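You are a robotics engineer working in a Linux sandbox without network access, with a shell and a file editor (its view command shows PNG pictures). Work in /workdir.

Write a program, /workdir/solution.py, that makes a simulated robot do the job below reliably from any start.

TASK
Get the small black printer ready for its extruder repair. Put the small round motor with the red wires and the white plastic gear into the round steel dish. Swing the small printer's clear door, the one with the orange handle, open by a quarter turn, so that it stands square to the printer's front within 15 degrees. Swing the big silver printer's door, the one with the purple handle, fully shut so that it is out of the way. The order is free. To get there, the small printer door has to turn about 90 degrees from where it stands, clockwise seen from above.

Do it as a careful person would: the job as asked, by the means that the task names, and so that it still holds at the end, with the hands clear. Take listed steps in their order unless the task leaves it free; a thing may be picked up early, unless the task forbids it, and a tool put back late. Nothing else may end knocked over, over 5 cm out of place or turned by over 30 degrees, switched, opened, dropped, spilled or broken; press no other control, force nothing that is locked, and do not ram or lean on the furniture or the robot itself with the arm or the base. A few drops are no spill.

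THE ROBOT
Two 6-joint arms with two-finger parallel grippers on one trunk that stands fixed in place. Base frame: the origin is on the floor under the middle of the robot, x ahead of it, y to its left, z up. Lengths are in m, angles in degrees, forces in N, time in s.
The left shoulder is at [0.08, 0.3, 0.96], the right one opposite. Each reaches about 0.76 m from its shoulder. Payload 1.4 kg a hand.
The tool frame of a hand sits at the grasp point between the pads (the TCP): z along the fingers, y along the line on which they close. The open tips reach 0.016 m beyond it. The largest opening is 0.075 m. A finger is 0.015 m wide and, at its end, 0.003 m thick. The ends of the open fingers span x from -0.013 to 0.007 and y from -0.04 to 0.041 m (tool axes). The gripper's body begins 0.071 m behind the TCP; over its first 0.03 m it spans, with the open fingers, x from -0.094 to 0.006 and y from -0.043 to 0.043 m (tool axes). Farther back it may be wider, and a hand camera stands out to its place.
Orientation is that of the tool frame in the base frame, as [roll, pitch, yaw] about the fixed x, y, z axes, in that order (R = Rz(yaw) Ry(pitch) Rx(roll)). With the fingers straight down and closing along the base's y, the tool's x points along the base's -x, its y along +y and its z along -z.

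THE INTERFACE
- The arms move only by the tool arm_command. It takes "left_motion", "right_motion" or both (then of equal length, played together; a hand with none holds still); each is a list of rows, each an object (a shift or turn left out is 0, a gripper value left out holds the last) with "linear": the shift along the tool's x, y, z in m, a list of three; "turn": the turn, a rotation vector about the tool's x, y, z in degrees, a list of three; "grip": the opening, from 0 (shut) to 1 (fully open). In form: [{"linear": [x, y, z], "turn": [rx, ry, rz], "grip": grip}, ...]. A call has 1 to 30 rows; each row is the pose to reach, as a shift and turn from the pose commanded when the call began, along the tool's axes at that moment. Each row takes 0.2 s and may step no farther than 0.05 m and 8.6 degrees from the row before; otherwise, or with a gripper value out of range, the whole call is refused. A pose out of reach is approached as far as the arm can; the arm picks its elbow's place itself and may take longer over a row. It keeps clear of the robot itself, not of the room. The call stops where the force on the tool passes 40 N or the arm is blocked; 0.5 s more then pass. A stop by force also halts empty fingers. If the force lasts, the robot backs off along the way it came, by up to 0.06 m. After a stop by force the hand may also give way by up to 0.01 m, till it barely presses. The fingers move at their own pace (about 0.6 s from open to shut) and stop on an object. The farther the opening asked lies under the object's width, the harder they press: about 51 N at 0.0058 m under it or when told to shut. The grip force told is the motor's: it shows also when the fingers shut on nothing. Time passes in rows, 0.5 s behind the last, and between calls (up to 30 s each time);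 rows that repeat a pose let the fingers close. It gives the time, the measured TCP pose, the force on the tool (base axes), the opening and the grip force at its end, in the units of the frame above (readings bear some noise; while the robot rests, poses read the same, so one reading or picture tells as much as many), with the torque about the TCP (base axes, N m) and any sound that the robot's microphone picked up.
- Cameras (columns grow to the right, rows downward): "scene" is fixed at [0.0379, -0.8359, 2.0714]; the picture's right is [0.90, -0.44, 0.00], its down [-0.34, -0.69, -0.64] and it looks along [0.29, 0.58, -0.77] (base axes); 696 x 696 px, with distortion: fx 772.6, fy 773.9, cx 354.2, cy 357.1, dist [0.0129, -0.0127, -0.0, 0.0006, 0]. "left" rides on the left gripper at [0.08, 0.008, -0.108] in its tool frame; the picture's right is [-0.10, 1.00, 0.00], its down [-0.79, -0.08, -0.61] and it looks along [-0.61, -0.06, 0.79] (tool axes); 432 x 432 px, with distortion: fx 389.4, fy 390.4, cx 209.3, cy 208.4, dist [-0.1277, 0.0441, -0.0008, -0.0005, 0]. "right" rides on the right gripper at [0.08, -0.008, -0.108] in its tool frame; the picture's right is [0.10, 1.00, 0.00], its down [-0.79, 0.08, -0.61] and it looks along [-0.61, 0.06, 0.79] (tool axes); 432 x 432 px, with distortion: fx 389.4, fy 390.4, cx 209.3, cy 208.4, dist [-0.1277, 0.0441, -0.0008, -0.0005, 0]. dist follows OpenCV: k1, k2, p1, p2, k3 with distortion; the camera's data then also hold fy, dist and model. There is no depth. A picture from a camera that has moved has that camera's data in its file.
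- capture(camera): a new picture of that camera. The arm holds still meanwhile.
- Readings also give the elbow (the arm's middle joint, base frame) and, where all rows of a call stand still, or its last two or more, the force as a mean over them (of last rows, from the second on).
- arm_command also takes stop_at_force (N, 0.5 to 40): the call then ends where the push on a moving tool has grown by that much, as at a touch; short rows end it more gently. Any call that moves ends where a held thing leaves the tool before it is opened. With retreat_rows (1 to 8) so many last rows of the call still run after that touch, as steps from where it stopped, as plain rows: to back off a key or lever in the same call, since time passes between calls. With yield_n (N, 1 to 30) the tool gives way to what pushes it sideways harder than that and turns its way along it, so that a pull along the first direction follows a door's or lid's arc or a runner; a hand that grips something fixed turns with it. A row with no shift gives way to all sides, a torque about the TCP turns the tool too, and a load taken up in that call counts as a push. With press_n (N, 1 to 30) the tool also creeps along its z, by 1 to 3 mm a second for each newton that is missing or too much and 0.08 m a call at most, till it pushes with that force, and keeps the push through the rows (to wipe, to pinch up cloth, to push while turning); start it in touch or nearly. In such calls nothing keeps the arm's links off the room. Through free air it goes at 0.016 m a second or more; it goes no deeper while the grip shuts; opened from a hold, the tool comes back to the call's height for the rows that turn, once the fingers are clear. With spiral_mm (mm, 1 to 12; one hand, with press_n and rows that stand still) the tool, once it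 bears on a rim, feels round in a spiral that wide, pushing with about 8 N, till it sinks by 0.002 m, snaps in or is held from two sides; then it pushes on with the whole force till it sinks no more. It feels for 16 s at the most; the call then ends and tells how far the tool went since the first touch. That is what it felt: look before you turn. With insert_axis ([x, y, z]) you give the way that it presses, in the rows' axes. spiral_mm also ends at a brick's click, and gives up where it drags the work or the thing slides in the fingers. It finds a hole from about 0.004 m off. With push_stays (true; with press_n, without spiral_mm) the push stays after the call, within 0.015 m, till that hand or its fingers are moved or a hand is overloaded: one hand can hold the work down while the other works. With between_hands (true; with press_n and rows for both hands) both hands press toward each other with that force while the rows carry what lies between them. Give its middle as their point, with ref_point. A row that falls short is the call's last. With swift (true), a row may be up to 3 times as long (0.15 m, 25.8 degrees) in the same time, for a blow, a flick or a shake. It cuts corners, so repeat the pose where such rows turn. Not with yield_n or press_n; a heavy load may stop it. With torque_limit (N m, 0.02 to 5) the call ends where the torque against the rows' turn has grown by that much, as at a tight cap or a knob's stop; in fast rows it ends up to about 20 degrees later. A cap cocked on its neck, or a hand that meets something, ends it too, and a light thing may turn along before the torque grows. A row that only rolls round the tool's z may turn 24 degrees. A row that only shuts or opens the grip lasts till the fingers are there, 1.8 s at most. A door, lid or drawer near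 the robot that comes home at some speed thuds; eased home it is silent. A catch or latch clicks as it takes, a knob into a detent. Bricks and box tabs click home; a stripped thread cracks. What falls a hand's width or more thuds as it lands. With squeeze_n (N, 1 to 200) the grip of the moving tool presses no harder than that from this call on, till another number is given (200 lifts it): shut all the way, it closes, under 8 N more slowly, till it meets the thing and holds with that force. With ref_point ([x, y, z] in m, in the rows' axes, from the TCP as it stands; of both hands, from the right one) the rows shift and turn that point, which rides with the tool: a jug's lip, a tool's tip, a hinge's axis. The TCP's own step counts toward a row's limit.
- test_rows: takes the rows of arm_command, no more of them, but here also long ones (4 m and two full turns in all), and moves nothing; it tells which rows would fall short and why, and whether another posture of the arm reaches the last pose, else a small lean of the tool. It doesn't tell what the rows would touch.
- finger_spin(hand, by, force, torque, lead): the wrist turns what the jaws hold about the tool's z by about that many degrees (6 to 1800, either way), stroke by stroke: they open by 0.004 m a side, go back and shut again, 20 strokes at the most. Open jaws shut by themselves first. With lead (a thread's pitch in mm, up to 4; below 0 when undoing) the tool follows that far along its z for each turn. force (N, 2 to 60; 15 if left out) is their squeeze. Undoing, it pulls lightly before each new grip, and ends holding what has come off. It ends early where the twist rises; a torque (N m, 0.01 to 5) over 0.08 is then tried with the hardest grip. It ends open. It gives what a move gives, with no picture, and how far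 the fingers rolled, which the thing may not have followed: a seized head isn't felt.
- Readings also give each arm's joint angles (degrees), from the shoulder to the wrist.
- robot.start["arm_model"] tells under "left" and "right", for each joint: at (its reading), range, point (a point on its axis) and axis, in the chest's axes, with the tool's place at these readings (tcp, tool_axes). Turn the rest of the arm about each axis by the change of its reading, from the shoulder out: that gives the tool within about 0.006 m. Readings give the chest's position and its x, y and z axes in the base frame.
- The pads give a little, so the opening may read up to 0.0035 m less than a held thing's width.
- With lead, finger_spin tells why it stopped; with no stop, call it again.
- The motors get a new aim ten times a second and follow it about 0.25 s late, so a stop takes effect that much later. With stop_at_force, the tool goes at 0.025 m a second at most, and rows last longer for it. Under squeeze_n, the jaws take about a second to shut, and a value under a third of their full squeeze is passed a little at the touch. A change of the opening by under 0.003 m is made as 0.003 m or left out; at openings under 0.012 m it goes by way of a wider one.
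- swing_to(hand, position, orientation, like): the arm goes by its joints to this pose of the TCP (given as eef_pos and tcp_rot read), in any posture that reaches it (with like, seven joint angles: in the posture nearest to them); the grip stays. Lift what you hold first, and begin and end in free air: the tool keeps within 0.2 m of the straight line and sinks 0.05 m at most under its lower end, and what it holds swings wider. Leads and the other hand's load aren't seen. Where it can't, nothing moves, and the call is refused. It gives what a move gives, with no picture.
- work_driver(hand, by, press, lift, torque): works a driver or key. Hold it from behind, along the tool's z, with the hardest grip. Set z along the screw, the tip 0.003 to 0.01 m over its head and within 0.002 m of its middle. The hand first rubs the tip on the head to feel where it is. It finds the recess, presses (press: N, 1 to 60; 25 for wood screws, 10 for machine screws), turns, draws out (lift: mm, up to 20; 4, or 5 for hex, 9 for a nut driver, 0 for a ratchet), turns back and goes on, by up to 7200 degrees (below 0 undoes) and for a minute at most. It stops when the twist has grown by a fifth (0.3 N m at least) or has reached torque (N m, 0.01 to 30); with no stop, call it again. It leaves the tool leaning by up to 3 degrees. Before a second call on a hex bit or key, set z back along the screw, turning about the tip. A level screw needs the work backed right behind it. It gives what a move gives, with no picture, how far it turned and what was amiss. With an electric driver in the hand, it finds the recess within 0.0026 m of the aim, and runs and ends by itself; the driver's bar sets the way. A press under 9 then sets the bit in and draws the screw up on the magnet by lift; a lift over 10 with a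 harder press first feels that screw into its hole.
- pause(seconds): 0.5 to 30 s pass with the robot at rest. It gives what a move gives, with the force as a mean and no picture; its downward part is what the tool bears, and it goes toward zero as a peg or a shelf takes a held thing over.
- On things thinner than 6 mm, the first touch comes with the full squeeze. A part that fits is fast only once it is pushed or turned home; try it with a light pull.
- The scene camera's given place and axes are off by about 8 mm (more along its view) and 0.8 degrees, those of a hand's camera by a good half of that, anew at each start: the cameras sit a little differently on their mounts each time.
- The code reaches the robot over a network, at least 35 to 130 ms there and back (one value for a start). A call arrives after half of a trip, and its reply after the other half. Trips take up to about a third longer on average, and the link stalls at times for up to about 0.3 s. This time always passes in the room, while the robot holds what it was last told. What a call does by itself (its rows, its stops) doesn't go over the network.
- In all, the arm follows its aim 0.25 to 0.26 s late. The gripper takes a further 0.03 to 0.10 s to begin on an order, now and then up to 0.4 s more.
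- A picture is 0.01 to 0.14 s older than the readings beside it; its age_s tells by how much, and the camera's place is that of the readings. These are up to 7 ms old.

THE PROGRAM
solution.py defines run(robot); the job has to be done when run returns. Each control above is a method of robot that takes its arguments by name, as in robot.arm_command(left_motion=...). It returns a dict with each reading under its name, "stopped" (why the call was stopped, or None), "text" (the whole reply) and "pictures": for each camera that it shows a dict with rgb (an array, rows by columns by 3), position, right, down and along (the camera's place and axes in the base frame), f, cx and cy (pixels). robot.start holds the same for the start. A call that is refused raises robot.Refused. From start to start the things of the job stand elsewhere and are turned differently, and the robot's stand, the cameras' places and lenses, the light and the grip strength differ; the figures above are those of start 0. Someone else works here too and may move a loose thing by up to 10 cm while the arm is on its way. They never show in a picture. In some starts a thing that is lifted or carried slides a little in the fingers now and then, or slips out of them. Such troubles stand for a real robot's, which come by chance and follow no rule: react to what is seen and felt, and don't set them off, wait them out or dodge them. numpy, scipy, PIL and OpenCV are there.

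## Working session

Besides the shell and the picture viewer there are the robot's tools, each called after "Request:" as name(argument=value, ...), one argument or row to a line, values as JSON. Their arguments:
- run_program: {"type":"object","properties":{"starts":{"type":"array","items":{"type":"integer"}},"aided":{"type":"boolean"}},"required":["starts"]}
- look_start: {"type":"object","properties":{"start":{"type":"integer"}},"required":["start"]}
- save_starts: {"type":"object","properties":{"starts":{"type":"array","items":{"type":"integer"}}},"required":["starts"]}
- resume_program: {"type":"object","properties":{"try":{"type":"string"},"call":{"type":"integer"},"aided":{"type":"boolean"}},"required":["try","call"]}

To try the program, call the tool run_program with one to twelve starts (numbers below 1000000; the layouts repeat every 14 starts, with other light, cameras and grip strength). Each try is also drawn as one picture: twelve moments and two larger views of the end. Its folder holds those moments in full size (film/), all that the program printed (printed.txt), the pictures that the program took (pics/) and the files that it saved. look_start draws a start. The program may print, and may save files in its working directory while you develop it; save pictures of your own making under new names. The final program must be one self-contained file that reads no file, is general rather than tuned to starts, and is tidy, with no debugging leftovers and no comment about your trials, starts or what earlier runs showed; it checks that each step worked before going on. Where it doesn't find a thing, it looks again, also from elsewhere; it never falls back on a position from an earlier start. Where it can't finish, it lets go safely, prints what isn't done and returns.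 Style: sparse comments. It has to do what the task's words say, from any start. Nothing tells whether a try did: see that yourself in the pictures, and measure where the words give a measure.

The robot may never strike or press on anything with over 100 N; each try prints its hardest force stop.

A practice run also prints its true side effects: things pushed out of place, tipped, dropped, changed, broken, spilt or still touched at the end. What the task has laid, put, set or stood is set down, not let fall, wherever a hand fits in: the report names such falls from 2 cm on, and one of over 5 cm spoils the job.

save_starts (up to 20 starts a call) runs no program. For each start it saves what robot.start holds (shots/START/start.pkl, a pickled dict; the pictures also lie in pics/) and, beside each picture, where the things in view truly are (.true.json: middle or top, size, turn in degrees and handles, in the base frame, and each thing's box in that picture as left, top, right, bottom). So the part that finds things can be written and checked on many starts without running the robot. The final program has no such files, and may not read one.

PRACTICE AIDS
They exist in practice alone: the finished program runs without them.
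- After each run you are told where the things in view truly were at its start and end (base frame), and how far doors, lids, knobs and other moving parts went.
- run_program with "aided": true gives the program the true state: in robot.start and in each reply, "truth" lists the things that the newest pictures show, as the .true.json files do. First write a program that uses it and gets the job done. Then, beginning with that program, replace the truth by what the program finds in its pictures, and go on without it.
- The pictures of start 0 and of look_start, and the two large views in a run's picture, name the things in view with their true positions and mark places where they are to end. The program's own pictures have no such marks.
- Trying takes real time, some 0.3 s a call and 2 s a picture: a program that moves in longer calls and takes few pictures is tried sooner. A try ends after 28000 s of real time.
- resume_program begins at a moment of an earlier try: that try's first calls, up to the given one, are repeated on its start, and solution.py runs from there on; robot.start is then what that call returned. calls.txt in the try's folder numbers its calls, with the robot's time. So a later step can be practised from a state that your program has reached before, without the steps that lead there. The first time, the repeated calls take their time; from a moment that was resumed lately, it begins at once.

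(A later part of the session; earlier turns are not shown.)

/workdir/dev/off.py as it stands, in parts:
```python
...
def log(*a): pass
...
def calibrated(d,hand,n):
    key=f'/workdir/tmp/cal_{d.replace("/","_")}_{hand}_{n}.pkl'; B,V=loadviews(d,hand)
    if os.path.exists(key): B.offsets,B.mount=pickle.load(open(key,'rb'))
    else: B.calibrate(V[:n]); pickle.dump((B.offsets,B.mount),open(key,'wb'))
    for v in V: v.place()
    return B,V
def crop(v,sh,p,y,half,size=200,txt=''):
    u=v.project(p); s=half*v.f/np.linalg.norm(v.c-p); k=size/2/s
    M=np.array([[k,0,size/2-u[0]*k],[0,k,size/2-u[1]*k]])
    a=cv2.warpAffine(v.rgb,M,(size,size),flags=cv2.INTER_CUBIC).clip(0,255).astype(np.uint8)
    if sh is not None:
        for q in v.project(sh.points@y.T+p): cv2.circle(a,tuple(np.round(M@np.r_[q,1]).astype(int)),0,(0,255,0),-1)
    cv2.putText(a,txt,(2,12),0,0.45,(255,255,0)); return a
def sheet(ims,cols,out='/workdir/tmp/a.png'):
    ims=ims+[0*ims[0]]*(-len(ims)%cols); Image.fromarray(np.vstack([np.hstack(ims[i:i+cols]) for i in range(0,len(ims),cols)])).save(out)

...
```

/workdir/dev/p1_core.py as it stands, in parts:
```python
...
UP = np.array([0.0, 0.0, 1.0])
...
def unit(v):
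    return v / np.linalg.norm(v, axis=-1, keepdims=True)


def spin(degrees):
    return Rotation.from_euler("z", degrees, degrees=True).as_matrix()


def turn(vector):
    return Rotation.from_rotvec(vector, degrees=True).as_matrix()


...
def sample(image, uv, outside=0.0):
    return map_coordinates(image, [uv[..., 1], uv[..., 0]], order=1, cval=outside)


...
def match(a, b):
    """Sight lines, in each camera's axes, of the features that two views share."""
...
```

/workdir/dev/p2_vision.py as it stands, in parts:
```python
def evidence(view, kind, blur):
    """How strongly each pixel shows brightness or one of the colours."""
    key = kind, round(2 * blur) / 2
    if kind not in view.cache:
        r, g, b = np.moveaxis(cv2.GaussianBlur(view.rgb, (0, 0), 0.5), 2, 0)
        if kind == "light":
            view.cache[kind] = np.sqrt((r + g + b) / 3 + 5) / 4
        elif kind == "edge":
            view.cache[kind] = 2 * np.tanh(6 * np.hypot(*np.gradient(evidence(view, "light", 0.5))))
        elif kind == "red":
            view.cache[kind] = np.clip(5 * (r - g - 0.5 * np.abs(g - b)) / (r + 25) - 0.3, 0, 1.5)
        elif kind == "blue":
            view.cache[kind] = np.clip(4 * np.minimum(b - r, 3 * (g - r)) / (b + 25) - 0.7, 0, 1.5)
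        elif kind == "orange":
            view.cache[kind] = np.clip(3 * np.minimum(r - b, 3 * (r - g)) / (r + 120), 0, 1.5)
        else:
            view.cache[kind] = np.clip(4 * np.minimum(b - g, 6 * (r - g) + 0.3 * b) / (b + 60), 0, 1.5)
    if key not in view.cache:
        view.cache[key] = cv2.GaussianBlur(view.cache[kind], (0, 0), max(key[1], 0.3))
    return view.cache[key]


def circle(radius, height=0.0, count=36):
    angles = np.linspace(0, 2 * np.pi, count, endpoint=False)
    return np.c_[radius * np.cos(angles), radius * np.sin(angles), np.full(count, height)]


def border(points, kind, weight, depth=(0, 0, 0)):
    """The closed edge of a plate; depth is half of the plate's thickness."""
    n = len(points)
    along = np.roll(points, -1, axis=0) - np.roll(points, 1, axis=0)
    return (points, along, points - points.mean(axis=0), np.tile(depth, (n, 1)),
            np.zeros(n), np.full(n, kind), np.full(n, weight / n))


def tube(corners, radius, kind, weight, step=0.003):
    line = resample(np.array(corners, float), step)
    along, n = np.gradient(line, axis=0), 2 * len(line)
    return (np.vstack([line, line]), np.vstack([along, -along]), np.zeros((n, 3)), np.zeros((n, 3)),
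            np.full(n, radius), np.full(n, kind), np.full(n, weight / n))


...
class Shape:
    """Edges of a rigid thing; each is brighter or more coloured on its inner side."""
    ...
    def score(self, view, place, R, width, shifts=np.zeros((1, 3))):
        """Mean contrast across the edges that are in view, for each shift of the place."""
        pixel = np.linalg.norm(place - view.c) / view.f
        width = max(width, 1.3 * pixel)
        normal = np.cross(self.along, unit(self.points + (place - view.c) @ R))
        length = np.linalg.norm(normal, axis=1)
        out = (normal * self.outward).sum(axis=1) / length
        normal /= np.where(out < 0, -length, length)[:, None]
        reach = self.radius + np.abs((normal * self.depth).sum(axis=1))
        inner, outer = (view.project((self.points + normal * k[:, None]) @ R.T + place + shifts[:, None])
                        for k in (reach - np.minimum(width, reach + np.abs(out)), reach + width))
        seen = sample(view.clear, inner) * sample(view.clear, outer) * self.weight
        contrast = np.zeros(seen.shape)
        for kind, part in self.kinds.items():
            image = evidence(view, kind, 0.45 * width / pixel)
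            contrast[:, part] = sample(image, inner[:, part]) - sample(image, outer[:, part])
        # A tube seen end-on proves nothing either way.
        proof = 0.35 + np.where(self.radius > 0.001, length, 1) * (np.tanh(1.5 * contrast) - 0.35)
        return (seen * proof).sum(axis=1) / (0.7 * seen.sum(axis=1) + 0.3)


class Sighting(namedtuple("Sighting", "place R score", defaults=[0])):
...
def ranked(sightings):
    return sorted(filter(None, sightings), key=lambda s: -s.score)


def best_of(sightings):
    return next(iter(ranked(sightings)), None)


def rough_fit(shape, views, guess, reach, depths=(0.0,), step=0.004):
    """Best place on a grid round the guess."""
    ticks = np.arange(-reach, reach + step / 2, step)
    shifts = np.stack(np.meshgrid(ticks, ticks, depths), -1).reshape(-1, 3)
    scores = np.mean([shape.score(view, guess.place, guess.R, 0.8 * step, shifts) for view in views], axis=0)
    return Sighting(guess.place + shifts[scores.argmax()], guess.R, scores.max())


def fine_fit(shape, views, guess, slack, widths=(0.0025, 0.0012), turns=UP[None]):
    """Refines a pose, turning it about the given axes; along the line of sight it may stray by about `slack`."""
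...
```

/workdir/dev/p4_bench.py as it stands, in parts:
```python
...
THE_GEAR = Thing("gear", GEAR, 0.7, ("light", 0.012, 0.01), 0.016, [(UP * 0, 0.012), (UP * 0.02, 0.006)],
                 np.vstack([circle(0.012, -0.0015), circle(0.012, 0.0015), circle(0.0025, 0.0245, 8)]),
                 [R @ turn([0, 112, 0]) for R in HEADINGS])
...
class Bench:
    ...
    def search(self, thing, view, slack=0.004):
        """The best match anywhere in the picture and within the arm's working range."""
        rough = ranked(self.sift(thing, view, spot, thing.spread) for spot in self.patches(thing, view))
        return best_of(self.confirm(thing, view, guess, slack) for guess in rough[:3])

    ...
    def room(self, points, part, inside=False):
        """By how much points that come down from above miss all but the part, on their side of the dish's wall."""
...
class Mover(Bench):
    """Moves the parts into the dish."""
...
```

View /workdir/tmp/a.png

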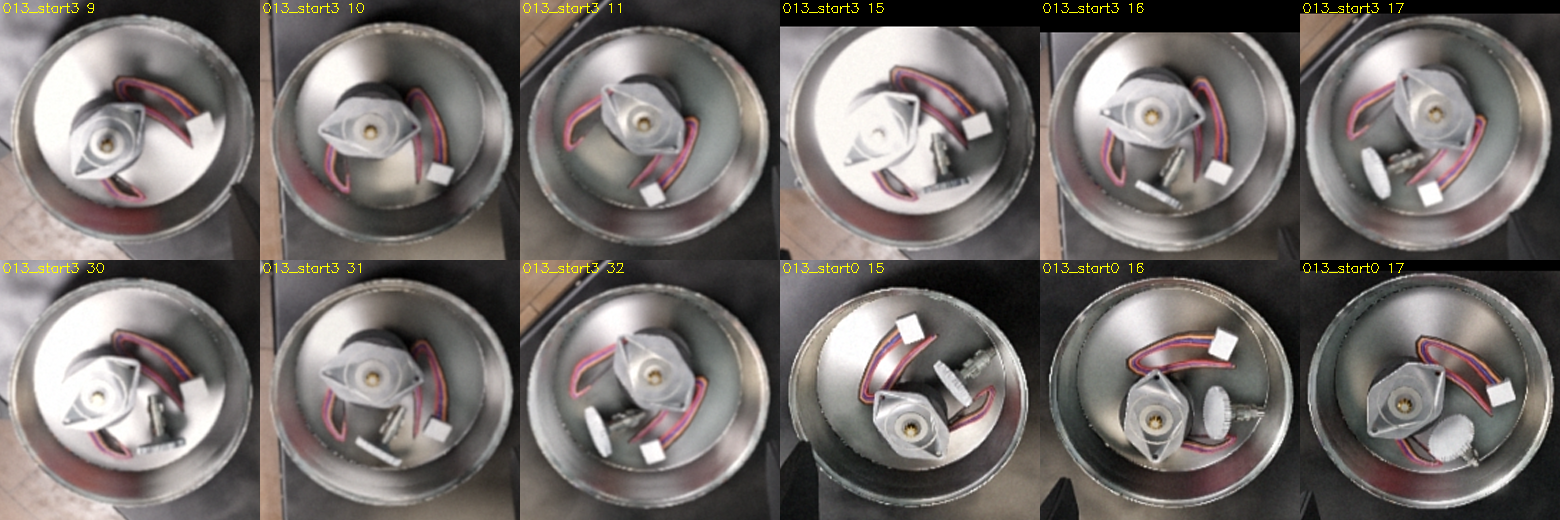

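Request:
run_program(
  starts=[1,2,4,6,8,10],
  aided=true,
)

```text
start 1: the program ran to its end; ended at 321 s after 200 calls; force stops 0; side effects: none; picture: runs/014_start1/film.png
truly, at the start (base frame, m): small round motor middle [0.455, 0.083, 0.76], turned 102.0 degrees; steel parts dish middle [0.396, 0.233, 0.766], turned 41.0 degrees; white gear middle [0.258, 0.393, 0.757], turned 98.0 degrees; small printer door middle [0.762, 0.281, 1.002], turned to 0.0 degrees (shut 0.0, open 115.0); big printer door middle [0.682, -0.415, 1.038], turned to 70.0 degrees (shut 0.0, open 160.0); glue stick middle [0.414, 0.428, 0.798], turned -45.0 degrees; label maker power button middle [0.569, 0.354, 0.79], slid to -0.0 (shut 0.0, open 0.002); label maker middle [0.582, 0.322, 0.775], turned -31.0 degrees; printed block middle [0.417, 0.502, 0.76], turned -45.0 degrees; label maker print button middle [0.617, 0.325, 0.79], slid to -0.0 (shut 0.0, open 0.002); printer print button middle [0.64, -0.223, 0.796], slid to -0.0 (shut 0.0, open 0.002); printer heat button middle [0.654, -0.237, 0.796], slid to -0.0 (shut 0.0, open 0.002); printed block middle [0.361, 0.559, 0.76], turned -45.0 degrees; printer home button middle [0.669, -0.251, 0.796], slid to -0.0 (shut 0.0, open 0.002); 34 mm screw middle [0.55, 0.076, 0.752], turned 96.0 degrees; shim ring middle [0.542, 0.07, 0.75], turned -35.0 degrees
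truly, at the end (base frame, m): steel parts dish middle [0.391, 0.223, 0.766], turned 40.0 degrees; small printer door middle [0.585, 0.274, 1.002], turned to 88.1 degrees (shut 0.0, open 115.0); big printer door middle [0.697, -0.22, 1.038], turned to 0.0 degrees (shut 0.0, open 160.0); glue stick middle [0.414, 0.428, 0.798], turned -45.0 degrees; printed block middle [0.417, 0.502, 0.76], turned -45.0 degrees; printed block middle [0.361, 0.559, 0.76], turned -45.0 degrees; label maker power button middle [0.569, 0.354, 0.79], slid to -0.0 (shut 0.0, open 0.002); label maker middle [0.582, 0.322, 0.775], turned -31.0 degrees; press handle middle [0.312, 0.708, 0.954], slid to -0.0 (shut 0.0, open 0.058); threaded rod middle [0.643, -0.102, 0.95], turned to -0.0 degrees (shut 0.0, open 360.0); label maker print button middle [0.617, 0.325, 0.79], slid to -0.0 (shut 0.0, open 0.002); printer print button middle [0.64, -0.223, 0.796], slid to -0.0 (shut 0.0, open 0.002); pliers middle [0.218, 0.612, 0.758], turned -41.0 degrees; printer heat button middle [0.654, -0.237, 0.796], slid to -0.0 (shut 0.0, open 0.002); failed print middle [0.426, 0.621, 0.756], turned -70.0 degrees; printer home button middle [0.669, -0.251, 0.796], slid to -0.0 (shut 0.0, open 0.002)
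truly, parts that move: small printer door turns from 0 (shut) to 115 (open) degrees: 0 at the start, 0 to 88.1 on the way, 88.1 at the end; big printer door turns from 0 (shut) to 160 (open) degrees: 70 at the start, -0 to 70.5 on the way, 0 at the end; label maker power button slides from 0 (shut) to 2 (open) mm: -0 at the start, -0 to -0 on the way, -0 at the end; label maker print button slides from 0 (shut) to 2 (open) mm: -0 at the start, -0 to -0 on the way, -0 at the end; printer print button slides from 0 (shut) to 2 (open) mm: -0 at the start, -0 to -0 on the way, -0 at the end; printer heat button slides from 0 (shut) to 2 (open) mm: -0 at the start, -0 to -0 on the way, -0 at the end; printer home button slides from 0 (shut) to 2 (open) mm: -0 at the start, -0 to -0 on the way, -0 at the end; press handle slides from 0 (shut) to 58 (open) mm: -0 at the start, -0 to -0 on the way, -0 at the end

start 2: the program ran to its end; ended at 283 s after 167 calls; force stops 0; side effects: none; picture: runs/014_start2/film.png
truly, at the start (base frame, m): small round motor middle [0.425, 0.129, 0.76], turned -143.0 degrees; steel parts dish middle [0.32, 0.186, 0.766], turned -140.0 degrees; white gear middle [0.253, 0.49, 0.757], turned 116.0 degrees; small printer door middle [0.727, 0.316, 1.002], turned to 0.0 degrees (shut 0.0, open 115.0); big printer door middle [0.646, -0.379, 1.038], turned to 70.0 degrees (shut 0.0, open 160.0); glue stick middle [0.378, 0.463, 0.798], turned -45.0 degrees; label maker power button middle [0.533, 0.389, 0.79], slid to -0.0 (shut 0.0, open 0.002); label maker middle [0.547, 0.357, 0.775], turned -31.0 degrees; label maker print button middle [0.582, 0.36, 0.79], slid to -0.0 (shut 0.0, open 0.002); steel drive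 gear middle [0.551, 0.206, 0.754], turned -15.0 degrees; purple spacer middle [0.584, 0.205, 0.753], turned -3.0 degrees; printer heat button middle [0.619, -0.202, 0.796], slid to -0.0 (shut 0.0, open 0.002); 12 mm screw middle [0.488, 0.102, 0.752], turned -163.0 degrees; 10 mm screw middle [0.537, 0.126, 0.752], turned -59.0 degrees; 34 mm screw middle [0.514, 0.112, 0.752], turned 96.0 degrees; shim ring middle [0.506, 0.106, 0.75], turned -35.0 degrees
truly, at the end (base frame, m): small round motor middle [0.32, 0.182, 0.771], turned -129.0 degrees; steel parts dish middle [0.32, 0.186, 0.766], turned -140.0 degrees; white gear middle [0.348, 0.166, 0.768], turned -21.0 degrees; small printer door middle [0.547, 0.311, 1.002], turned to 89.4 degrees (shut 0.0, open 115.0); big printer door middle [0.662, -0.185, 1.038], turned to 0.0 degrees (shut 0.0, open 160.0); glue stick middle [0.378, 0.463, 0.798], turned -45.0 degrees; printed block middle [0.382, 0.537, 0.76], turned -45.0 degrees; printer print button middle [0.604, -0.188, 0.796], slid to -0.0 (shut 0.0, open 0.002); threaded rod middle [0.607, -0.067, 0.95], turned to -0.0 degrees (shut 0.0, open 360.0); printer heat button middle [0.619, -0.202, 0.796], slid to -0.0 (shut 0.0, open 0.002); label maker middle [0.547, 0.357, 0.775], turned -31.0 degrees; printer home button middle [0.633, -0.215, 0.796], slid to -0.0 (shut 0.0, open 0.002); printed block middle [0.325, 0.594, 0.76], turned -45.0 degrees; printer bed button middle [0.648, -0.229, 0.796], slid to -0.0 (shut 0.0, open 0.002); printer light button middle [0.663, -0.243, 0.796], slid to -0.0 (shut 0.0, open 0.002); purple spacer middle [0.584, 0.205, 0.753], turned -3.0 degrees
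truly, parts that move: small printer door turns from 0 (shut) to 115 (open) degrees: 0 at the start, 0 to 89.4 on the way, 89.4 at the end; big printer door turns from 0 (shut) to 160 (open) degrees: 70 at the start, -0 to 70.4 on the way, 0 at the end; label maker power button slides from 0 (shut) to 2 (open) mm: -0 at the start, -0 to -0 on the way, -0 at the end; label maker print button slides from 0 (shut) to 2 (open) mm: -0 at the start, -0 to -0 on the way, -0 at the end; printer heat button slides from 0 (shut) to 2 (open) mm: -0 at the start, -0 to -0 on the way, -0 at the end; printer home button slides from 0 (shut) to 2 (open) mm: -0 at the start, -0 to -0 on the way, -0 at the end; printer bed button slides from 0 (shut) to 2 (open) mm: -0 at the start, -0 to -0 on the way, -0 at the end; printer light button slides from 0 (shut) to 2 (open) mm: -0 at the start, -0 to -0 on the way, -0 at the end
Not done: the gear is not seen to lie in the dish (the gear is out of reach).

start 4: the program ran to its end; ended at 250 s after 149 calls; force stops 0; side effects: none; picture: runs/014_start4/film.png
truly, at the start (base frame, m): small round motor middle [0.442, 0.106, 0.76], turned 3.0 degrees; steel parts dish middle [0.354, 0.197, 0.766], turned -51.0 degrees; white gear middle [0.232, 0.322, 0.757], turned -158.0 degrees; small printer door middle [0.762, 0.281, 1.002], turned to 0.0 degrees (shut 0.0, open 115.0); big printer door middle [0.682, -0.415, 1.038], turned to 70.0 degrees (shut 0.0, open 160.0); glue stick middle [0.414, 0.428, 0.798], turned -45.0 degrees; label maker power button middle [0.569, 0.354, 0.79], slid to -0.0 (shut 0.0, open 0.002); label maker middle [0.582, 0.322, 0.775], turned -31.0 degrees; printed block middle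 [0.417, 0.502, 0.76], turned -45.0 degrees; label maker print button middle [0.617, 0.325, 0.79], slid to -0.0 (shut 0.0, open 0.002); steel drive gear middle [0.586, 0.171, 0.754], turned -15.0 degrees; printer print button middle [0.64, -0.223, 0.796], slid to -0.0 (shut 0.0, open 0.002); printer heat button middle [0.654, -0.237, 0.796], slid to -0.0 (shut 0.0, open 0.002); purple spacer middle [0.62, 0.17, 0.753], turned -3.0 degrees; printed block middle [0.361, 0.559, 0.76], turned -45.0 degrees; printer home button middle [0.669, -0.251, 0.796], slid to -0.0 (shut 0.0, open 0.002)
truly, at the end (base frame, m): small round motor middle [0.349, 0.205, 0.771], turned 30.0 degrees; steel parts dish middle [0.354, 0.197, 0.766], turned -51.0 degrees; white gear middle [0.331, 0.221, 0.768], turned 139.0 degrees; small printer door middle [0.585, 0.274, 1.002], turned to 88.1 degrees (shut 0.0, open 115.0); big printer door middle [0.697, -0.22, 1.038], turned to 0.0 degrees (shut 0.0, open 160.0); glue stick middle [0.414, 0.428, 0.798], turned -45.0 degrees; printed block middle [0.417, 0.502, 0.76], turned -45.0 degrees; printed block middle [0.361, 0.559, 0.76], turned -45.0 degrees; label maker power button middle [0.569, 0.354, 0.79], slid to -0.0 (shut 0.0, open 0.002); label maker middle [0.582, 0.322, 0.775], turned -31.0 degrees; label maker print button middle [0.617, 0.325, 0.79], slid to -0.0 (shut 0.0, open 0.002); press handle middle [0.312, 0.708, 0.954], slid to -0.0 (shut 0.0, open 0.058); threaded rod middle [0.643, -0.102, 0.95], turned to -0.0 degrees (shut 0.0, open 360.0); printer print button middle [0.64, -0.223, 0.796], slid to -0.0 (shut 0.0, open 0.002); pliers middle [0.218, 0.612, 0.758], turned -41.0 degrees; printer heat button middle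 [0.654, -0.237, 0.796], slid to -0.0 (shut 0.0, open 0.002)
truly, parts that move: small printer door turns from 0 (shut) to 115 (open) degrees: 0 at the start, 0 to 88.1 on the way, 88.1 at the end; big printer door turns from 0 (shut) to 160 (open) degrees: 70 at the start, -0 to 70.8 on the way, 0 at the end; label maker power button slides from 0 (shut) to 2 (open) mm: -0 at the start, -0 to -0 on the way, -0 at the end; label maker print button slides from 0 (shut) to 2 (open) mm: -0 at the start, -0 to -0 on the way, -0 at the end; printer print button slides from 0 (shut) to 2 (open) mm: -0 at the start, -0 to -0 on the way, -0 at the end; printer heat button slides from 0 (shut) to 2 (open) mm: -0 at the start, -0 to -0 on the way, -0 at the end; printer home button slides from 0 (shut) to 2 (open) mm: -0 at the start, -0 to -0 on the way, -0 at the end; press handle slides from 0 (shut) to 58 (open) mm: -0 at the start, -0 to -0 on the way, -0 at the end

start 6: the program ran to its end; ended at 197 s after 150 calls; force stops 0; side effects: none; picture: runs/014_start6/film.png
truly, at the start (base frame, m): small round motor middle [0.433, 0.189, 0.76], turned 118.0 degrees; steel parts dish middle [0.317, 0.26, 0.766], turned 39.0 degrees; white gear middle [0.378, 0.431, 0.757], turned 13.0 degrees; small printer door middle [0.762, 0.352, 1.002], turned to 0.0 degrees (shut 0.0, open 115.0); big printer door middle [0.682, -0.344, 1.038], turned to 70.0 degrees (shut 0.0, open 160.0); glue stick middle [0.414, 0.499, 0.798], turned -45.0 degrees; label maker power button middle [0.569, 0.425, 0.79], slid to -0.0 (shut 0.0, open 0.002); steel drive gear middle [0.586, 0.241, 0.754], turned -15.0 degrees; steel pin middle [0.582, 0.208, 0.751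], turned -55.0 degrees; 12 mm screw middle [0.524, 0.137, 0.752], turned -163.0 degrees; steel pin middle [0.59, 0.221, 0.751], turned -25.0 degrees; steel pin middle [0.59, 0.214, 0.751], turned -31.0 degrees; label maker middle [0.582, 0.393, 0.775], turned -31.0 degrees; label maker print button middle [0.617, 0.395, 0.79], slid to -0.0 (shut 0.0, open 0.002); 6 mm screw middle [0.534, 0.126, 0.752], turned 36.0 degrees; 3 mm screw middle [0.517, 0.112, 0.752], turned 36.0 degrees
truly, at the end (base frame, m): small round motor middle [0.314, 0.257, 0.771], turned 118.0 degrees; steel parts dish middle [0.316, 0.26, 0.766], turned 39.0 degrees; white gear middle [0.297, 0.254, 0.768], turned 92.0 degrees; small printer door middle [0.583, 0.346, 1.002], turned to 89.3 degrees (shut 0.0, open 115.0); big printer door middle [0.697, -0.149, 1.038], turned to 0.0 degrees (shut 0.0, open 160.0); glue stick middle [0.414, 0.499, 0.798], turned -45.0 degrees; filament end middle [0.349, 0.569, 0.752], turned -37.0 degrees; label maker power button middle [0.569, 0.425, 0.79], slid to -0.0 (shut 0.0, open 0.002); large brass insert middle [0.417, 0.573, 0.772], slid to 0.0 (shut 0.0, open 0.006); printed block middle [0.417, 0.573, 0.76], turned -45.0 degrees; label maker middle [0.582, 0.393, 0.775], turned -31.0 degrees; large brass insert middle [0.361, 0.629, 0.772], slid to 0.0 (shut 0.0, open 0.006); label maker print button middle [0.617, 0.395, 0.79], slid to -0.0 (shut 0.0, open 0.002); printed block middle [0.361, 0.629, 0.76], turned -45.0 degrees; printer print button middle [0.64, -0.153, 0.796], slid to -0.0 (shut 0.0, open 0.002); printer heat button middle [0.654, -0.166, 0.796], slid to -0.0 (shut 0.0, open 0.002)
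truly, parts that move: small printer door turns from 0 (shut) to 115 (open) degrees: 0 at the start, 0 to 89.3 on the way, 89.3 at the end; big printer door turns from 0 (shut) to 160 (open) degrees: 70 at the start, -0 to 70.2 on the way, 0 at the end; label maker power button slides from 0 (shut) to 2 (open) mm: -0 at the start, -0 to -0 on the way, -0 at the end; label maker print button slides from 0 (shut) to 2 (open) mm: -0 at the start, -0 to -0 on the way, -0 at the end; large brass insert slides from 0 (shut) to 6 (open) mm: 0 at the start, 0 to 0 on the way, 0 at the end; printer home button slides from 0 (shut) to 2 (open) mm: -0 at the start, -0 to -0 on the way, -0 at the end; printer bed button slides from 0 (shut) to 2 (open) mm: -0 at the start, -0 to -0 on the way, -0 at the end; printer light button slides from 0 (shut) to 2 (open) mm: -0 at the start, -0 to -0 on the way, -0 at the end

start 8: the program ran to its end; ended at 246 s after 162 calls; force stops 0; side effects: none; picture: runs/014_start8/film.png
truly, at the start (base frame, m): small round motor middle [0.421, 0.071, 0.76], turned 91.0 degrees; steel parts dish middle [0.322, 0.238, 0.766], turned 156.0 degrees; white gear middle [0.223, 0.344, 0.757], turned 115.0 degrees; small printer door middle [0.762, 0.281, 1.002], turned to 0.0 degrees (shut 0.0, open 115.0); big printer door middle [0.682, -0.415, 1.038], turned to 70.0 degrees (shut 0.0, open 160.0); glue stick middle [0.414, 0.428, 0.798], turned -45.0 degrees; label maker power button middle [0.569, 0.354, 0.79], slid to -0.0 (shut 0.0, open 0.002); label maker middle [0.582, 0.322, 0.775], turned -31.0 degrees; printed block middle [0.417, 0.502, 0.76], turned -45.0 degrees; label maker print button middle [0.617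, 0.325, 0.79], slid to -0.0 (shut 0.0, open 0.002); filament end middle [0.349, 0.498, 0.752], turned -37.0 degrees; steel drive gear middle [0.586, 0.171, 0.754], turned -15.0 degrees; printer print button middle [0.64, -0.223, 0.796], slid to -0.0 (shut 0.0, open 0.002); printer heat button middle [0.654, -0.237, 0.796], slid to -0.0 (shut 0.0, open 0.002); steel pin middle [0.59, 0.151, 0.751], turned -25.0 degrees; steel pin middle [0.582, 0.138, 0.751], turned -55.0 degrees
truly, at the end (base frame, m): small round motor middle [0.318, 0.236, 0.771], turned 91.0 degrees; steel parts dish middle [0.322, 0.238, 0.766], turned 156.0 degrees; white gear middle [0.29, 0.235, 0.768], turned -165.0 degrees; small printer door middle [0.584, 0.275, 1.002], turned to 88.8 degrees (shut 0.0, open 115.0); big printer door middle [0.697, -0.22, 1.038], turned to 0.0 degrees (shut 0.0, open 160.0); threaded rod middle [0.643, -0.102, 0.95], turned to -0.0 degrees (shut 0.0, open 360.0); printer print button middle [0.64, -0.223, 0.796], slid to -0.0 (shut 0.0, open 0.002); printer heat button middle [0.654, -0.237, 0.796], slid to -0.0 (shut 0.0, open 0.002); label maker middle [0.582, 0.322, 0.775], turned -31.0 degrees; press handle middle [0.312, 0.708, 0.954], slid to -0.0 (shut 0.0, open 0.058); printer home button middle [0.669, -0.251, 0.796], slid to -0.0 (shut 0.0, open 0.002); printer bed button middle [0.683, -0.264, 0.796], slid to -0.0 (shut 0.0, open 0.002); printer light button middle [0.698, -0.278, 0.796], slid to -0.0 (shut 0.0, open 0.002); brass standoff middle [0.536, -0.034, 0.752], turned -113.0 degrees; black feed tube middle [0.7, 0.448, 0.837]; iron's lead middle [0.315, 0.772, 0.972]
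truly, parts that move: small printer door turns from 0 (shut) to 115 (open) degrees: 0 at the start, 0 to 88.8 on the way, 88.8 at the end; big printer door turns from 0 (shut) to 160 (open) degrees: 70 at the start, -0 to 70.5 on the way, 0 at the end; label maker power button slides from 0 (shut) to 2 (open) mm: -0 at the start, -0 to -0 on the way, -0 at the end; label maker print button slides from 0 (shut) to 2 (open) mm: -0 at the start, -0 to -0 on the way, -0 at the end; printer print button slides from 0 (shut) to 2 (open) mm: -0 at the start, -0 to -0 on the way, -0 at the end; printer heat button slides from 0 (shut) to 2 (open) mm: -0 at the start, -0 to -0 on the way, -0 at the end; printer home button slides from 0 (shut) to 2 (open) mm: -0 at the start, -0 to -0 on the way, -0 at the end; press handle slides from 0 (shut) to 58 (open) mm: -0 at the start, -0 to -0 on the way, -0 at the end

start 10: the program ran to its end; ended at 253 s after 153 calls; force stops 0; side effects: none; picture: runs/014_start10/film.png
truly, at the start (base frame, m): small round motor middle [0.467, 0.16, 0.76], turned 145.0 degrees; steel parts dish middle [0.346, 0.214, 0.766], turned -139.0 degrees; white gear middle [0.362, 0.364, 0.757], turned 127.0 degrees; small printer door middle [0.762, 0.281, 1.002], turned to 0.0 degrees (shut 0.0, open 115.0); big printer door middle [0.682, -0.415, 1.038], turned to 70.0 degrees (shut 0.0, open 160.0); glue stick middle [0.414, 0.428, 0.798], turned -45.0 degrees; label maker power button middle [0.569, 0.354, 0.79], slid to -0.0 (shut 0.0, open 0.002); label maker middle [0.582, 0.322, 0.775], turned -31.0 degrees; printed block middle [0.417, 0.502, 0.76], turned -45.0 degrees; label maker print button middle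 [0.617, 0.325, 0.79], slid to -0.0 (shut 0.0, open 0.002); filament end middle [0.349, 0.498, 0.752], turned -37.0 degrees; steel drive gear middle [0.586, 0.171, 0.754], turned -15.0 degrees; printer print button middle [0.64, -0.223, 0.796], slid to -0.0 (shut 0.0, open 0.002); printer heat button middle [0.654, -0.237, 0.796], slid to -0.0 (shut 0.0, open 0.002); printer home button middle [0.669, -0.251, 0.796], slid to -0.0 (shut 0.0, open 0.002); purple spacer middle [0.62, 0.17, 0.753], turned -3.0 degrees
truly, at the end (base frame, m): small round motor middle [0.339, 0.212, 0.771], turned 158.0 degrees; steel parts dish middle [0.346, 0.214, 0.766], turned -139.0 degrees; white gear middle [0.341, 0.196, 0.768], turned 67.0 degrees; small printer door middle [0.585, 0.274, 1.002], turned to 88.0 degrees (shut 0.0, open 115.0); big printer door middle [0.697, -0.22, 1.038], turned to 0.0 degrees (shut 0.0, open 160.0); glue stick middle [0.414, 0.428, 0.798], turned -45.0 degrees; filament end middle [0.349, 0.498, 0.752], turned -37.0 degrees; printed block middle [0.417, 0.502, 0.76], turned -45.0 degrees; printed block middle [0.361, 0.559, 0.76], turned -45.0 degrees; label maker power button middle [0.569, 0.354, 0.79], slid to -0.0 (shut 0.0, open 0.002); threaded rod middle [0.643, -0.102, 0.95], turned to -0.0 degrees (shut 0.0, open 360.0); printer print button middle [0.64, -0.223, 0.796], slid to -0.0 (shut 0.0, open 0.002); printer heat button middle [0.654, -0.237, 0.796], slid to -0.0 (shut 0.0, open 0.002); press handle middle [0.312, 0.708, 0.954], slid to -0.0 (shut 0.0, open 0.058); label maker middle [0.582, 0.322, 0.775], turned -31.0 degrees; printer home button middle [0.669, -0.251, 0.796], slid to -0.0 (shut 0.0, open 0.002)
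truly, parts that move: small printer door turns from 0 (shut) to 115 (open) degrees: 0 at the start, 0 to 88 on the way, 88 at the end; big printer door turns from 0 (shut) to 160 (open) degrees: 70 at the start, -0 to 70.4 on the way, 0 at the end; label maker power button slides from 0 (shut) to 2 (open) mm: -0 at the start, -0 to -0 on the way, -0 at the end; label maker print button slides from 0 (shut) to 2 (open) mm: -0 at the start, -0 to -0 on the way, -0 at the end; printer print button slides from 0 (shut) to 2 (open) mm: -0 at the start, -0 to -0 on the way, -0 at the end; printer heat button slides from 0 (shut) to 2 (open) mm: -0 at the start, -0 to -0 on the way, -0 at the end; printer home button slides from 0 (shut) to 2 (open) mm: -0 at the start, -0 to -0 on the way, -0 at the end; press handle slides from 0 (shut) to 58 (open) mm: -0 at the start, -0 to -0 on the way, -0 at the end
```

```bash
cd /workdir; for s in 1 2 4 6 8 10; do echo == $s; grep  '^study\|SETBACK\|^grasp\|^look round.*<' runs/014_start$s/log.txt | sed -e 's/np.float64//g; s/  */ /g' | cut -c1-110 | uniq | cut -d, -f1; done
```

```text
== 1
grasp motor 0.1 -56 90
study motor 24 [<403.0 246.8 758.2 yaw 81 tilt 6 s0.53>]
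grasp gear 0.6 99 90
study gear 24 [<427.8 270.3 783.4 yaw 55 tilt 126 s0.50>
study gear 200 [<424.7 273.6 783.5 yaw -47 tilt 121 s0.49>
grasp gear 16.9 51 105
SETBACK the gear is not where it was
grasp gear 16.9 84 90
SETBACK the fingers missed the gear
study gear 24 [<378.9 201.5 778.6 yaw -161 tilt 130 s0.46>
study gear 200 [<433.8 259.8 785.8 yaw -63 tilt 66 s0.51>
grasp gear 13.1 39 90
SETBACK the gear is not where it was
grasp gear 17.1 77 90
SETBACK the fingers missed the gear
study gear 24 [<355.8 262.9 784.3 yaw 66 tilt 94 s0.49>
study gear 200 [<355.8 262.9 784.4 yaw -134 tilt 95 s0.49>
study motor 24 [<398.5 229.7 759.8 yaw 78 tilt 7 s0.48>]
study motor 3000 [<398.5 229.8 759.9 yaw 78 tilt 6 s0.48>
== 2
grasp motor 2.0 59 90
study motor 24 [<311.9 176.8 763.5 yaw -124 tilt 2 s0.57>]
grasp gear 0.6 116 90
study gear 24 [<346.3 230.5 781.0 yaw 64 tilt 106 s0.42>
study gear 200 [<367.9 212.4 780.7 yaw -47 tilt 110 s0.45>
look round gear <650.6 378.2 765.6 yaw -30 tilt 112 s0.71>
SETBACK the gear is out of reach
study motor 24 [<363.9 137.3 747.2 yaw -2 tilt 43 s0.23>]
study motor 3000 [<339.5 145.0 774.5 yaw 12 tilt 69 s0.30>
look round motor <307.4 176.1 766.9 yaw -129 tilt 0 s0.64>
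== 4
grasp motor 0.3 22 90
study motor 24 [<353.9 193.8 760.8 yaw 25 tilt 1 s0.48>]
study motor 3000 [<354.0 193.8 760.8 yaw 25 tilt 1 s0.48>
grasp gear 0.0 23 90
study gear 24 [<328.9 209.9 770.3 yaw -75 tilt 114 s0.67>
study motor 24 [<354.3 198.3 760.7 yaw 31 tilt 1 s0.48>]
study motor 3000 [<354.3 198.3 760.8 yaw 31 tilt 1 s0.48>
== 6
grasp motor 0.1 -41 90
study motor 24 [<303.9 266.2 759.8 yaw 119 tilt 7 s0.58>]
grasp gear 1.4 -3 90
study gear 24 [<283.9 235.6 774.3 yaw -130 tilt 113 s0.63>
study motor 24 [<303.4 265.9 759.9 yaw 119 tilt 6 s0.59>]
== 8
grasp motor 0.1 -67 90
study motor 24 [<316.4 245.5 757.3 yaw 92 tilt 8 s0.57>]
grasp gear 0.6 -63 90
study gear 24 [<337.2 276.8 782.0 yaw 59 tilt 116 s0.49>
study gear 200 [<340.1 274.4 782.5 yaw 19 tilt 119 s0.50>
grasp gear 18.3 55 105
SETBACK the gear is not where it was
study gear 24 [<335.9 278.9 783.1 yaw 82 tilt 112 s0.49>
study gear 200 [<335.8 278.9 783.1 yaw 4 tilt 112 s0.49>
study motor 24 [<315.6 244.8 759.6 yaw 92 tilt 7 s0.56>]
== 10
grasp motor 0.0 -18 90
study motor 24 [<339.1 222.8 759.8 yaw 162 tilt 5 s0.46>]
study motor 3000 [<339.0 222.7 759.8 yaw 163 tilt 5 s0.46>
grasp gear 0.4 -51 90
study gear 24 [<342.7 184.9 770.9 yaw -141 tilt 113 s0.67>
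study motor 24 [<336.4 224.3 759.4 yaw 159 tilt 4 s0.47>]
study motor 3000 [<373.6 210.7 807.4 yaw 63 tilt 104 s0.32>
look round motor <338.4 223.0 760.1 yaw 149 tilt 0 s0.45>
SETBACK the small printer's door is out of reach
```

```bash
cd /workdir; cat > tmp/sets.py <<'E'
import re
def study_sets(d):
    """(part, caps, dish place) for each study in a log"""
    out=[]; caps=[]; dish=None; last=None
    for l in open(f'runs/{d}/log.txt'):
        m=re.search(r'cap (\d+) left',l)
        if m: caps.append(int(m.group(1)))
        m=re.match(r'recheck dish <(\S+) (\S+) (\S+)',l)
        if m: dish=np.array([float(x) for x in m.groups()])/1000
        m=re.match(r'study (\w+) 24 ',l)
        if m: out.append((m.group(1),caps[-3:],dish))
    return out
def true_gear(V,caps,dish):
    for c in caps[::-1]+[caps[-1]+1,caps[-1]+2]:
        T=V[c].truth
        if 'white gear' in T and 'steel parts dish' in T:
            t=T['white gear']; R=spin(t['yaw'])@turn([0,112,0])
            p=np.array(t['centre'])-T['steel parts dish']['centre']+dish+[0,0,0.016]-0.0115*R[:,2]
            return Sighting(p,R)
E
cat > tmp/g1.py <<'E'
exec(open('/workdir/dev/off.py').read()); exec(open('tmp/sets.py').read())
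ims=[]
for d in sorted(glob.glob('runs/014*')):
    d=d[5:]; B,V=calibrated('runs/'+d,'left',6)
    part,caps,dish=[s for s in study_sets(d) if s[0]=='gear'][0]
    g=true_gear(V,caps,dish)
    print(d,caps,g)
    ims+=[crop(V[c],None,dish+[0,0,0.015],0,0.065,260,f'{d} {c}') for c in caps]
sheet(ims,6)
E
python3 tmp/g1.py
```

```text
014_start1 [15, 16, 17] <364.0 234.7 772.7 yaw -138 tilt 112 s0.00>
014_start10 [15, 16, 17] <342.1 185.1 771.8 yaw -113 tilt 112 s0.00>
014_start2 [15, 16, 17] <343.3 165.9 773.3 yaw 159 tilt 112 s0.00>
014_start4 [15, 16, 17] <326.9 209.0 773.4 yaw -41 tilt 112 s0.00>
014_start6 [15, 16, 17] <282.5 234.8 774.8 yaw -88 tilt 112 s0.00>
014_start8 [15, 16, 17] <288.5 233.0 772.4 yaw 15 tilt 112 s0.00>
```

View /workdir/tmp/a.png

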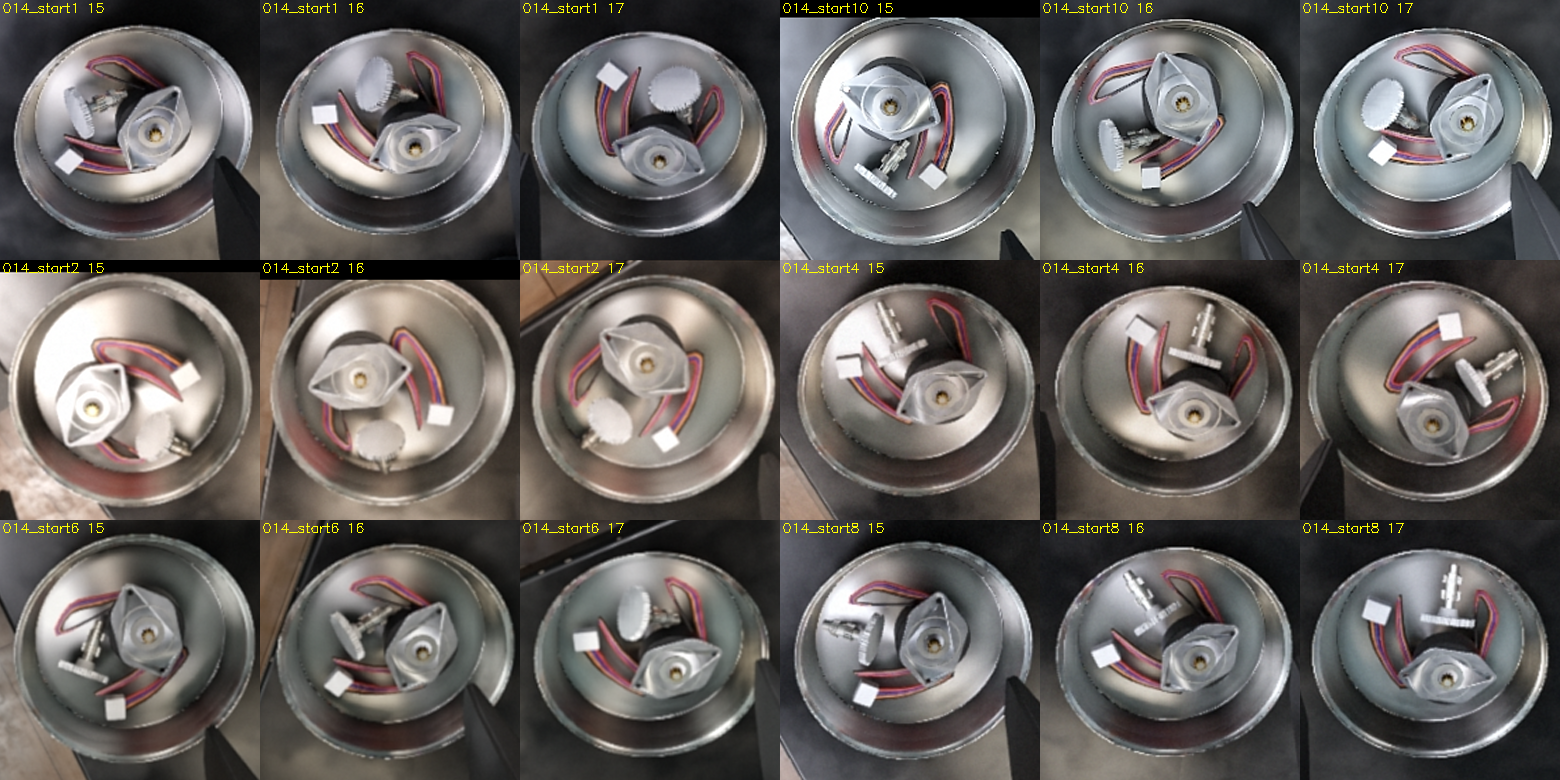

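```bash
cd /workdir; python3 - <<'E'
p='dev/p2_vision.py'; s=open(p).read()
def rep(a,b):
    global s
    assert s.count(a)==1,(s.count(a),a); s=s.replace(a,b)
rep('''        elif kind == "red":
''','''        elif kind == "contour":
            # The slope's doubled angle, as a complex number: it reads the same whichever side is brighter.
            slope = np.tensordot([1j, 1], np.gradient(evidence(view, "light", 0.5)), 1)
            view.cache[kind] = 2 * slope ** 2 / (np.abs(slope) ** 2 + CEPS ** 2)
        elif kind == "red":
''')
rep("view.cache[key] = cv2.GaussianBlur(view.cache[kind], (0, 0), max(key[1], 0.3))","view.cache[key] = gaussian_filter(view.cache[kind], max(key[1], 0.3))")
rep('''            contrast[:, part] = sample(image, inner[:, part]) - sample(image, outer[:, part])
''','''            a, b = inner[:, part], outer[:, part]
            if kind == "contour":
                contrast[:, part] = (sample(image, (a + b) / 2) * (unit(a - b) @ [1, -1j]) ** 2).real
            else:
                contrast[:, part] = sample(image, a) - sample(image, b)
''')
s+="CEPS = 0.05\n"
open(p,'w').write(s)
E
cat > tmp/g2.py <<'E'
exec(open('/workdir/dev/off.py').read()); exec(open('tmp/sets.py').read())
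np.seterr(all='ignore')
def G(k,w=1,r=0.0031,lo=0.008): return Shape(border(circle(0.012), k, 3, UP * 0.0015), tube([UP * lo, UP * 0.0245], r, k, w))
data=[]
for d in sorted(glob.glob('runs/01[34]*')):
    d=d[5:]; B,V=calibrated('runs/'+d,'left',6)
    S=study_sets(d)
    part,caps,dish=[s for s in S if s[0]=='gear'][0]
    data.append((d,[V[c] for c in caps],[V[c] for c in S[0][1]],dish,true_gear(V,caps,dish)))
def best(sh,vs,guesses,reach,n=12):
    f=ranked(rough_fit(sh,vs,g,reach,step=0.003) for g in guesses)
    for w in (0.002,0.0012):
        f=ranked(fine_fit(sh,vs,s,0.004,[w]) for s in f[:n]); n=3
    return f[0]
for eps,sh in eval(sys.argv[1]):
    CEPS=eps; out=[]
    for d,vs,v0,dish,g in data:
        for v in vs+v0: v.cache={}
        t=best(sh,vs,[g._replace(R=spin(a)@g.R) for a in (-15,0,15)],0.006,3)
        gs=[Sighting(dish+[0,0,0.0237],R) for R in THE_GEAR.rests]
        f=best(sh,v0,gs,0.036); a=best(sh,vs,gs,0.036)
        out.append('%.2f/%.2f%s'%(t.score,f.score,'' if np.linalg.norm(a.place-t.place)<0.003 else '!'))
    print(eps,' '.join(out),flush=True)
E
(python3 tmp/g2.py "[(0.05,G('light',1,0.0031,0.012)),(0.05,G('contour')),(0.025,G('contour'))]" > tmp/o0.txt & python3 tmp/g2.py "[(0.1,G('contour')),(0.05,G('contour',0.3)),(0.05,G('contour',1,0.004))]" > tmp/o1.txt; wait); cat tmp/o0.txt tmp/o1.txt
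```

```text
0.05 0.72/0.33 0.47/0.34! 0.46/0.36 0.67/0.38 0.38/0.33 0.67/0.32 0.60/0.40 0.45/0.39
0.05 0.74/0.60 0.84/0.56 0.70/0.67! 0.75/0.53 0.53/0.59! 0.76/0.59! 0.71/0.62 0.63/0.71!
0.025 0.75/0.63 0.86/0.61 0.72/0.71! 0.74/0.58 0.54/0.64! 0.76/0.61! 0.72/0.64 0.64/0.74!
0.1 0.72/0.53 0.80/0.47 0.64/0.60! 0.73/0.48 0.49/0.52! 0.73/0.53! 0.69/0.57 0.61/0.64!
0.05 0.85/0.67 0.88/0.66 0.78/0.71 0.82/0.57 0.64/0.70! 0.78/0.61! 0.79/0.67 0.65/0.74!
0.05 0.74/0.60 0.83/0.56 0.68/0.65! 0.76/0.50 0.54/0.58! 0.72/0.56! 0.68/0.61 0.61/0.72!
```

```bash
cd /workdir; cat > tmp/g3.py <<'E'
exec(open('tmp/g2.py').read().split('for eps,sh in')[0])
def G2(a,b): return Shape(border(circle(0.012), 'contour', 3*a, UP * 0.0015), tube([UP * 0.008, UP * 0.0245], 0.0031, 'contour', a),border(circle(0.012), 'light', 3*b, UP * 0.0015))
M=Mover(None); M.level=0
def plaus(s,part): return M.room(part.hull@s.R.T+s.place,part,True)>-0.003
for eps,sh in eval(sys.argv[1]):
    CEPS=eps; out=[]
    for d,vs,v0,dish,g in data:
        for v in vs+v0: v.cache={}
        m=re.search(r'study motor 24 \[<(\S+) (\S+) (\S+) yaw (\S+)',open(f'runs/{d}/log.txt').read()).groups()
        M.known={'dish':Sighting(dish,np.eye(3)),'glue stick':None,'gear':None,'motor':Sighting(np.array(m[:3],float)/1000,spin(float(m[3])))}
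        loc=[g._replace(R=spin(a)@g.R) for a in (-15,0,15)]
        t=best(sh,vs,loc,0.006,3); l=best(sh,v0,loc,0.006,3)
        r=[]
        for w in (v0,vs):
            gs=[Sighting(dish+[x,y,0.0237],R) for R in THE_GEAR.rests for x in np.arange(-0.036,0.037,0.009) for y in np.arange(-0.036,0.037,0.009)]
            gs=[s for s in gs if M.room(THE_GEAR.hull@s.R.T+s.place,THE_GEAR,True)>-0.006]
            f=ranked(rough_fit(sh,w,s,0.003,step=0.003) for s in gs)
            f=ranked(fine_fit(sh,w,s,0.004,[0.002,0.0012]) for s in f[:20])
            r.append(best_of(s for s in f if plaus(s,THE_GEAR)) or Sighting(dish,np.eye(3)))
        out.append('%.2f/%.2f/%.2f%s'%(t.score,l.score,r[0].score,'' if np.linalg.norm(r[1].place-t.place)<0.004 else '!'))
    print(eps,' '.join(out),flush=True)
E
(python3 tmp/g3.py "[(0.05,G('contour')),(0.05,G2(1,0.5))]" > tmp/o0.txt & python3 tmp/g3.py "[(0.05,G2(1,1)),(0.025,G2(1,0.5))]" > tmp/o1.txt; wait); cat tmp/o0.txt tmp/o1.txt
```

```text
0.05 0.74/0.36/0.60 0.84/0.49/0.51 0.70/0.45/0.57 0.75/0.52/0.52 0.53/0.37/0.58! 0.76/0.42/0.48 0.71/0.48/0.55 0.63/0.53/0.61!
0.05 0.76/0.32/0.38 0.76/0.40/0.41 0.64/0.40/0.40 0.74/0.37/0.42 0.49/0.30/0.43 0.75/0.44/0.39 0.71/0.40/0.42 0.59/0.38/0.47
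0.05 0.78/0.29/0.34 0.71/0.36/0.36 0.60/0.37/0.37 0.74/0.36/0.37 0.47/0.28/0.36 0.75/0.18/0.39 0.71/0.37/0.38 0.57/0.36/0.41
0.025 0.76/0.36/0.47 0.77/0.44/0.44 0.65/0.43/0.43 0.74/0.46/0.46 0.50/0.31/0.47 0.76/0.25/0.41 0.72/0.44/0.46 0.59/0.42/0.53
```

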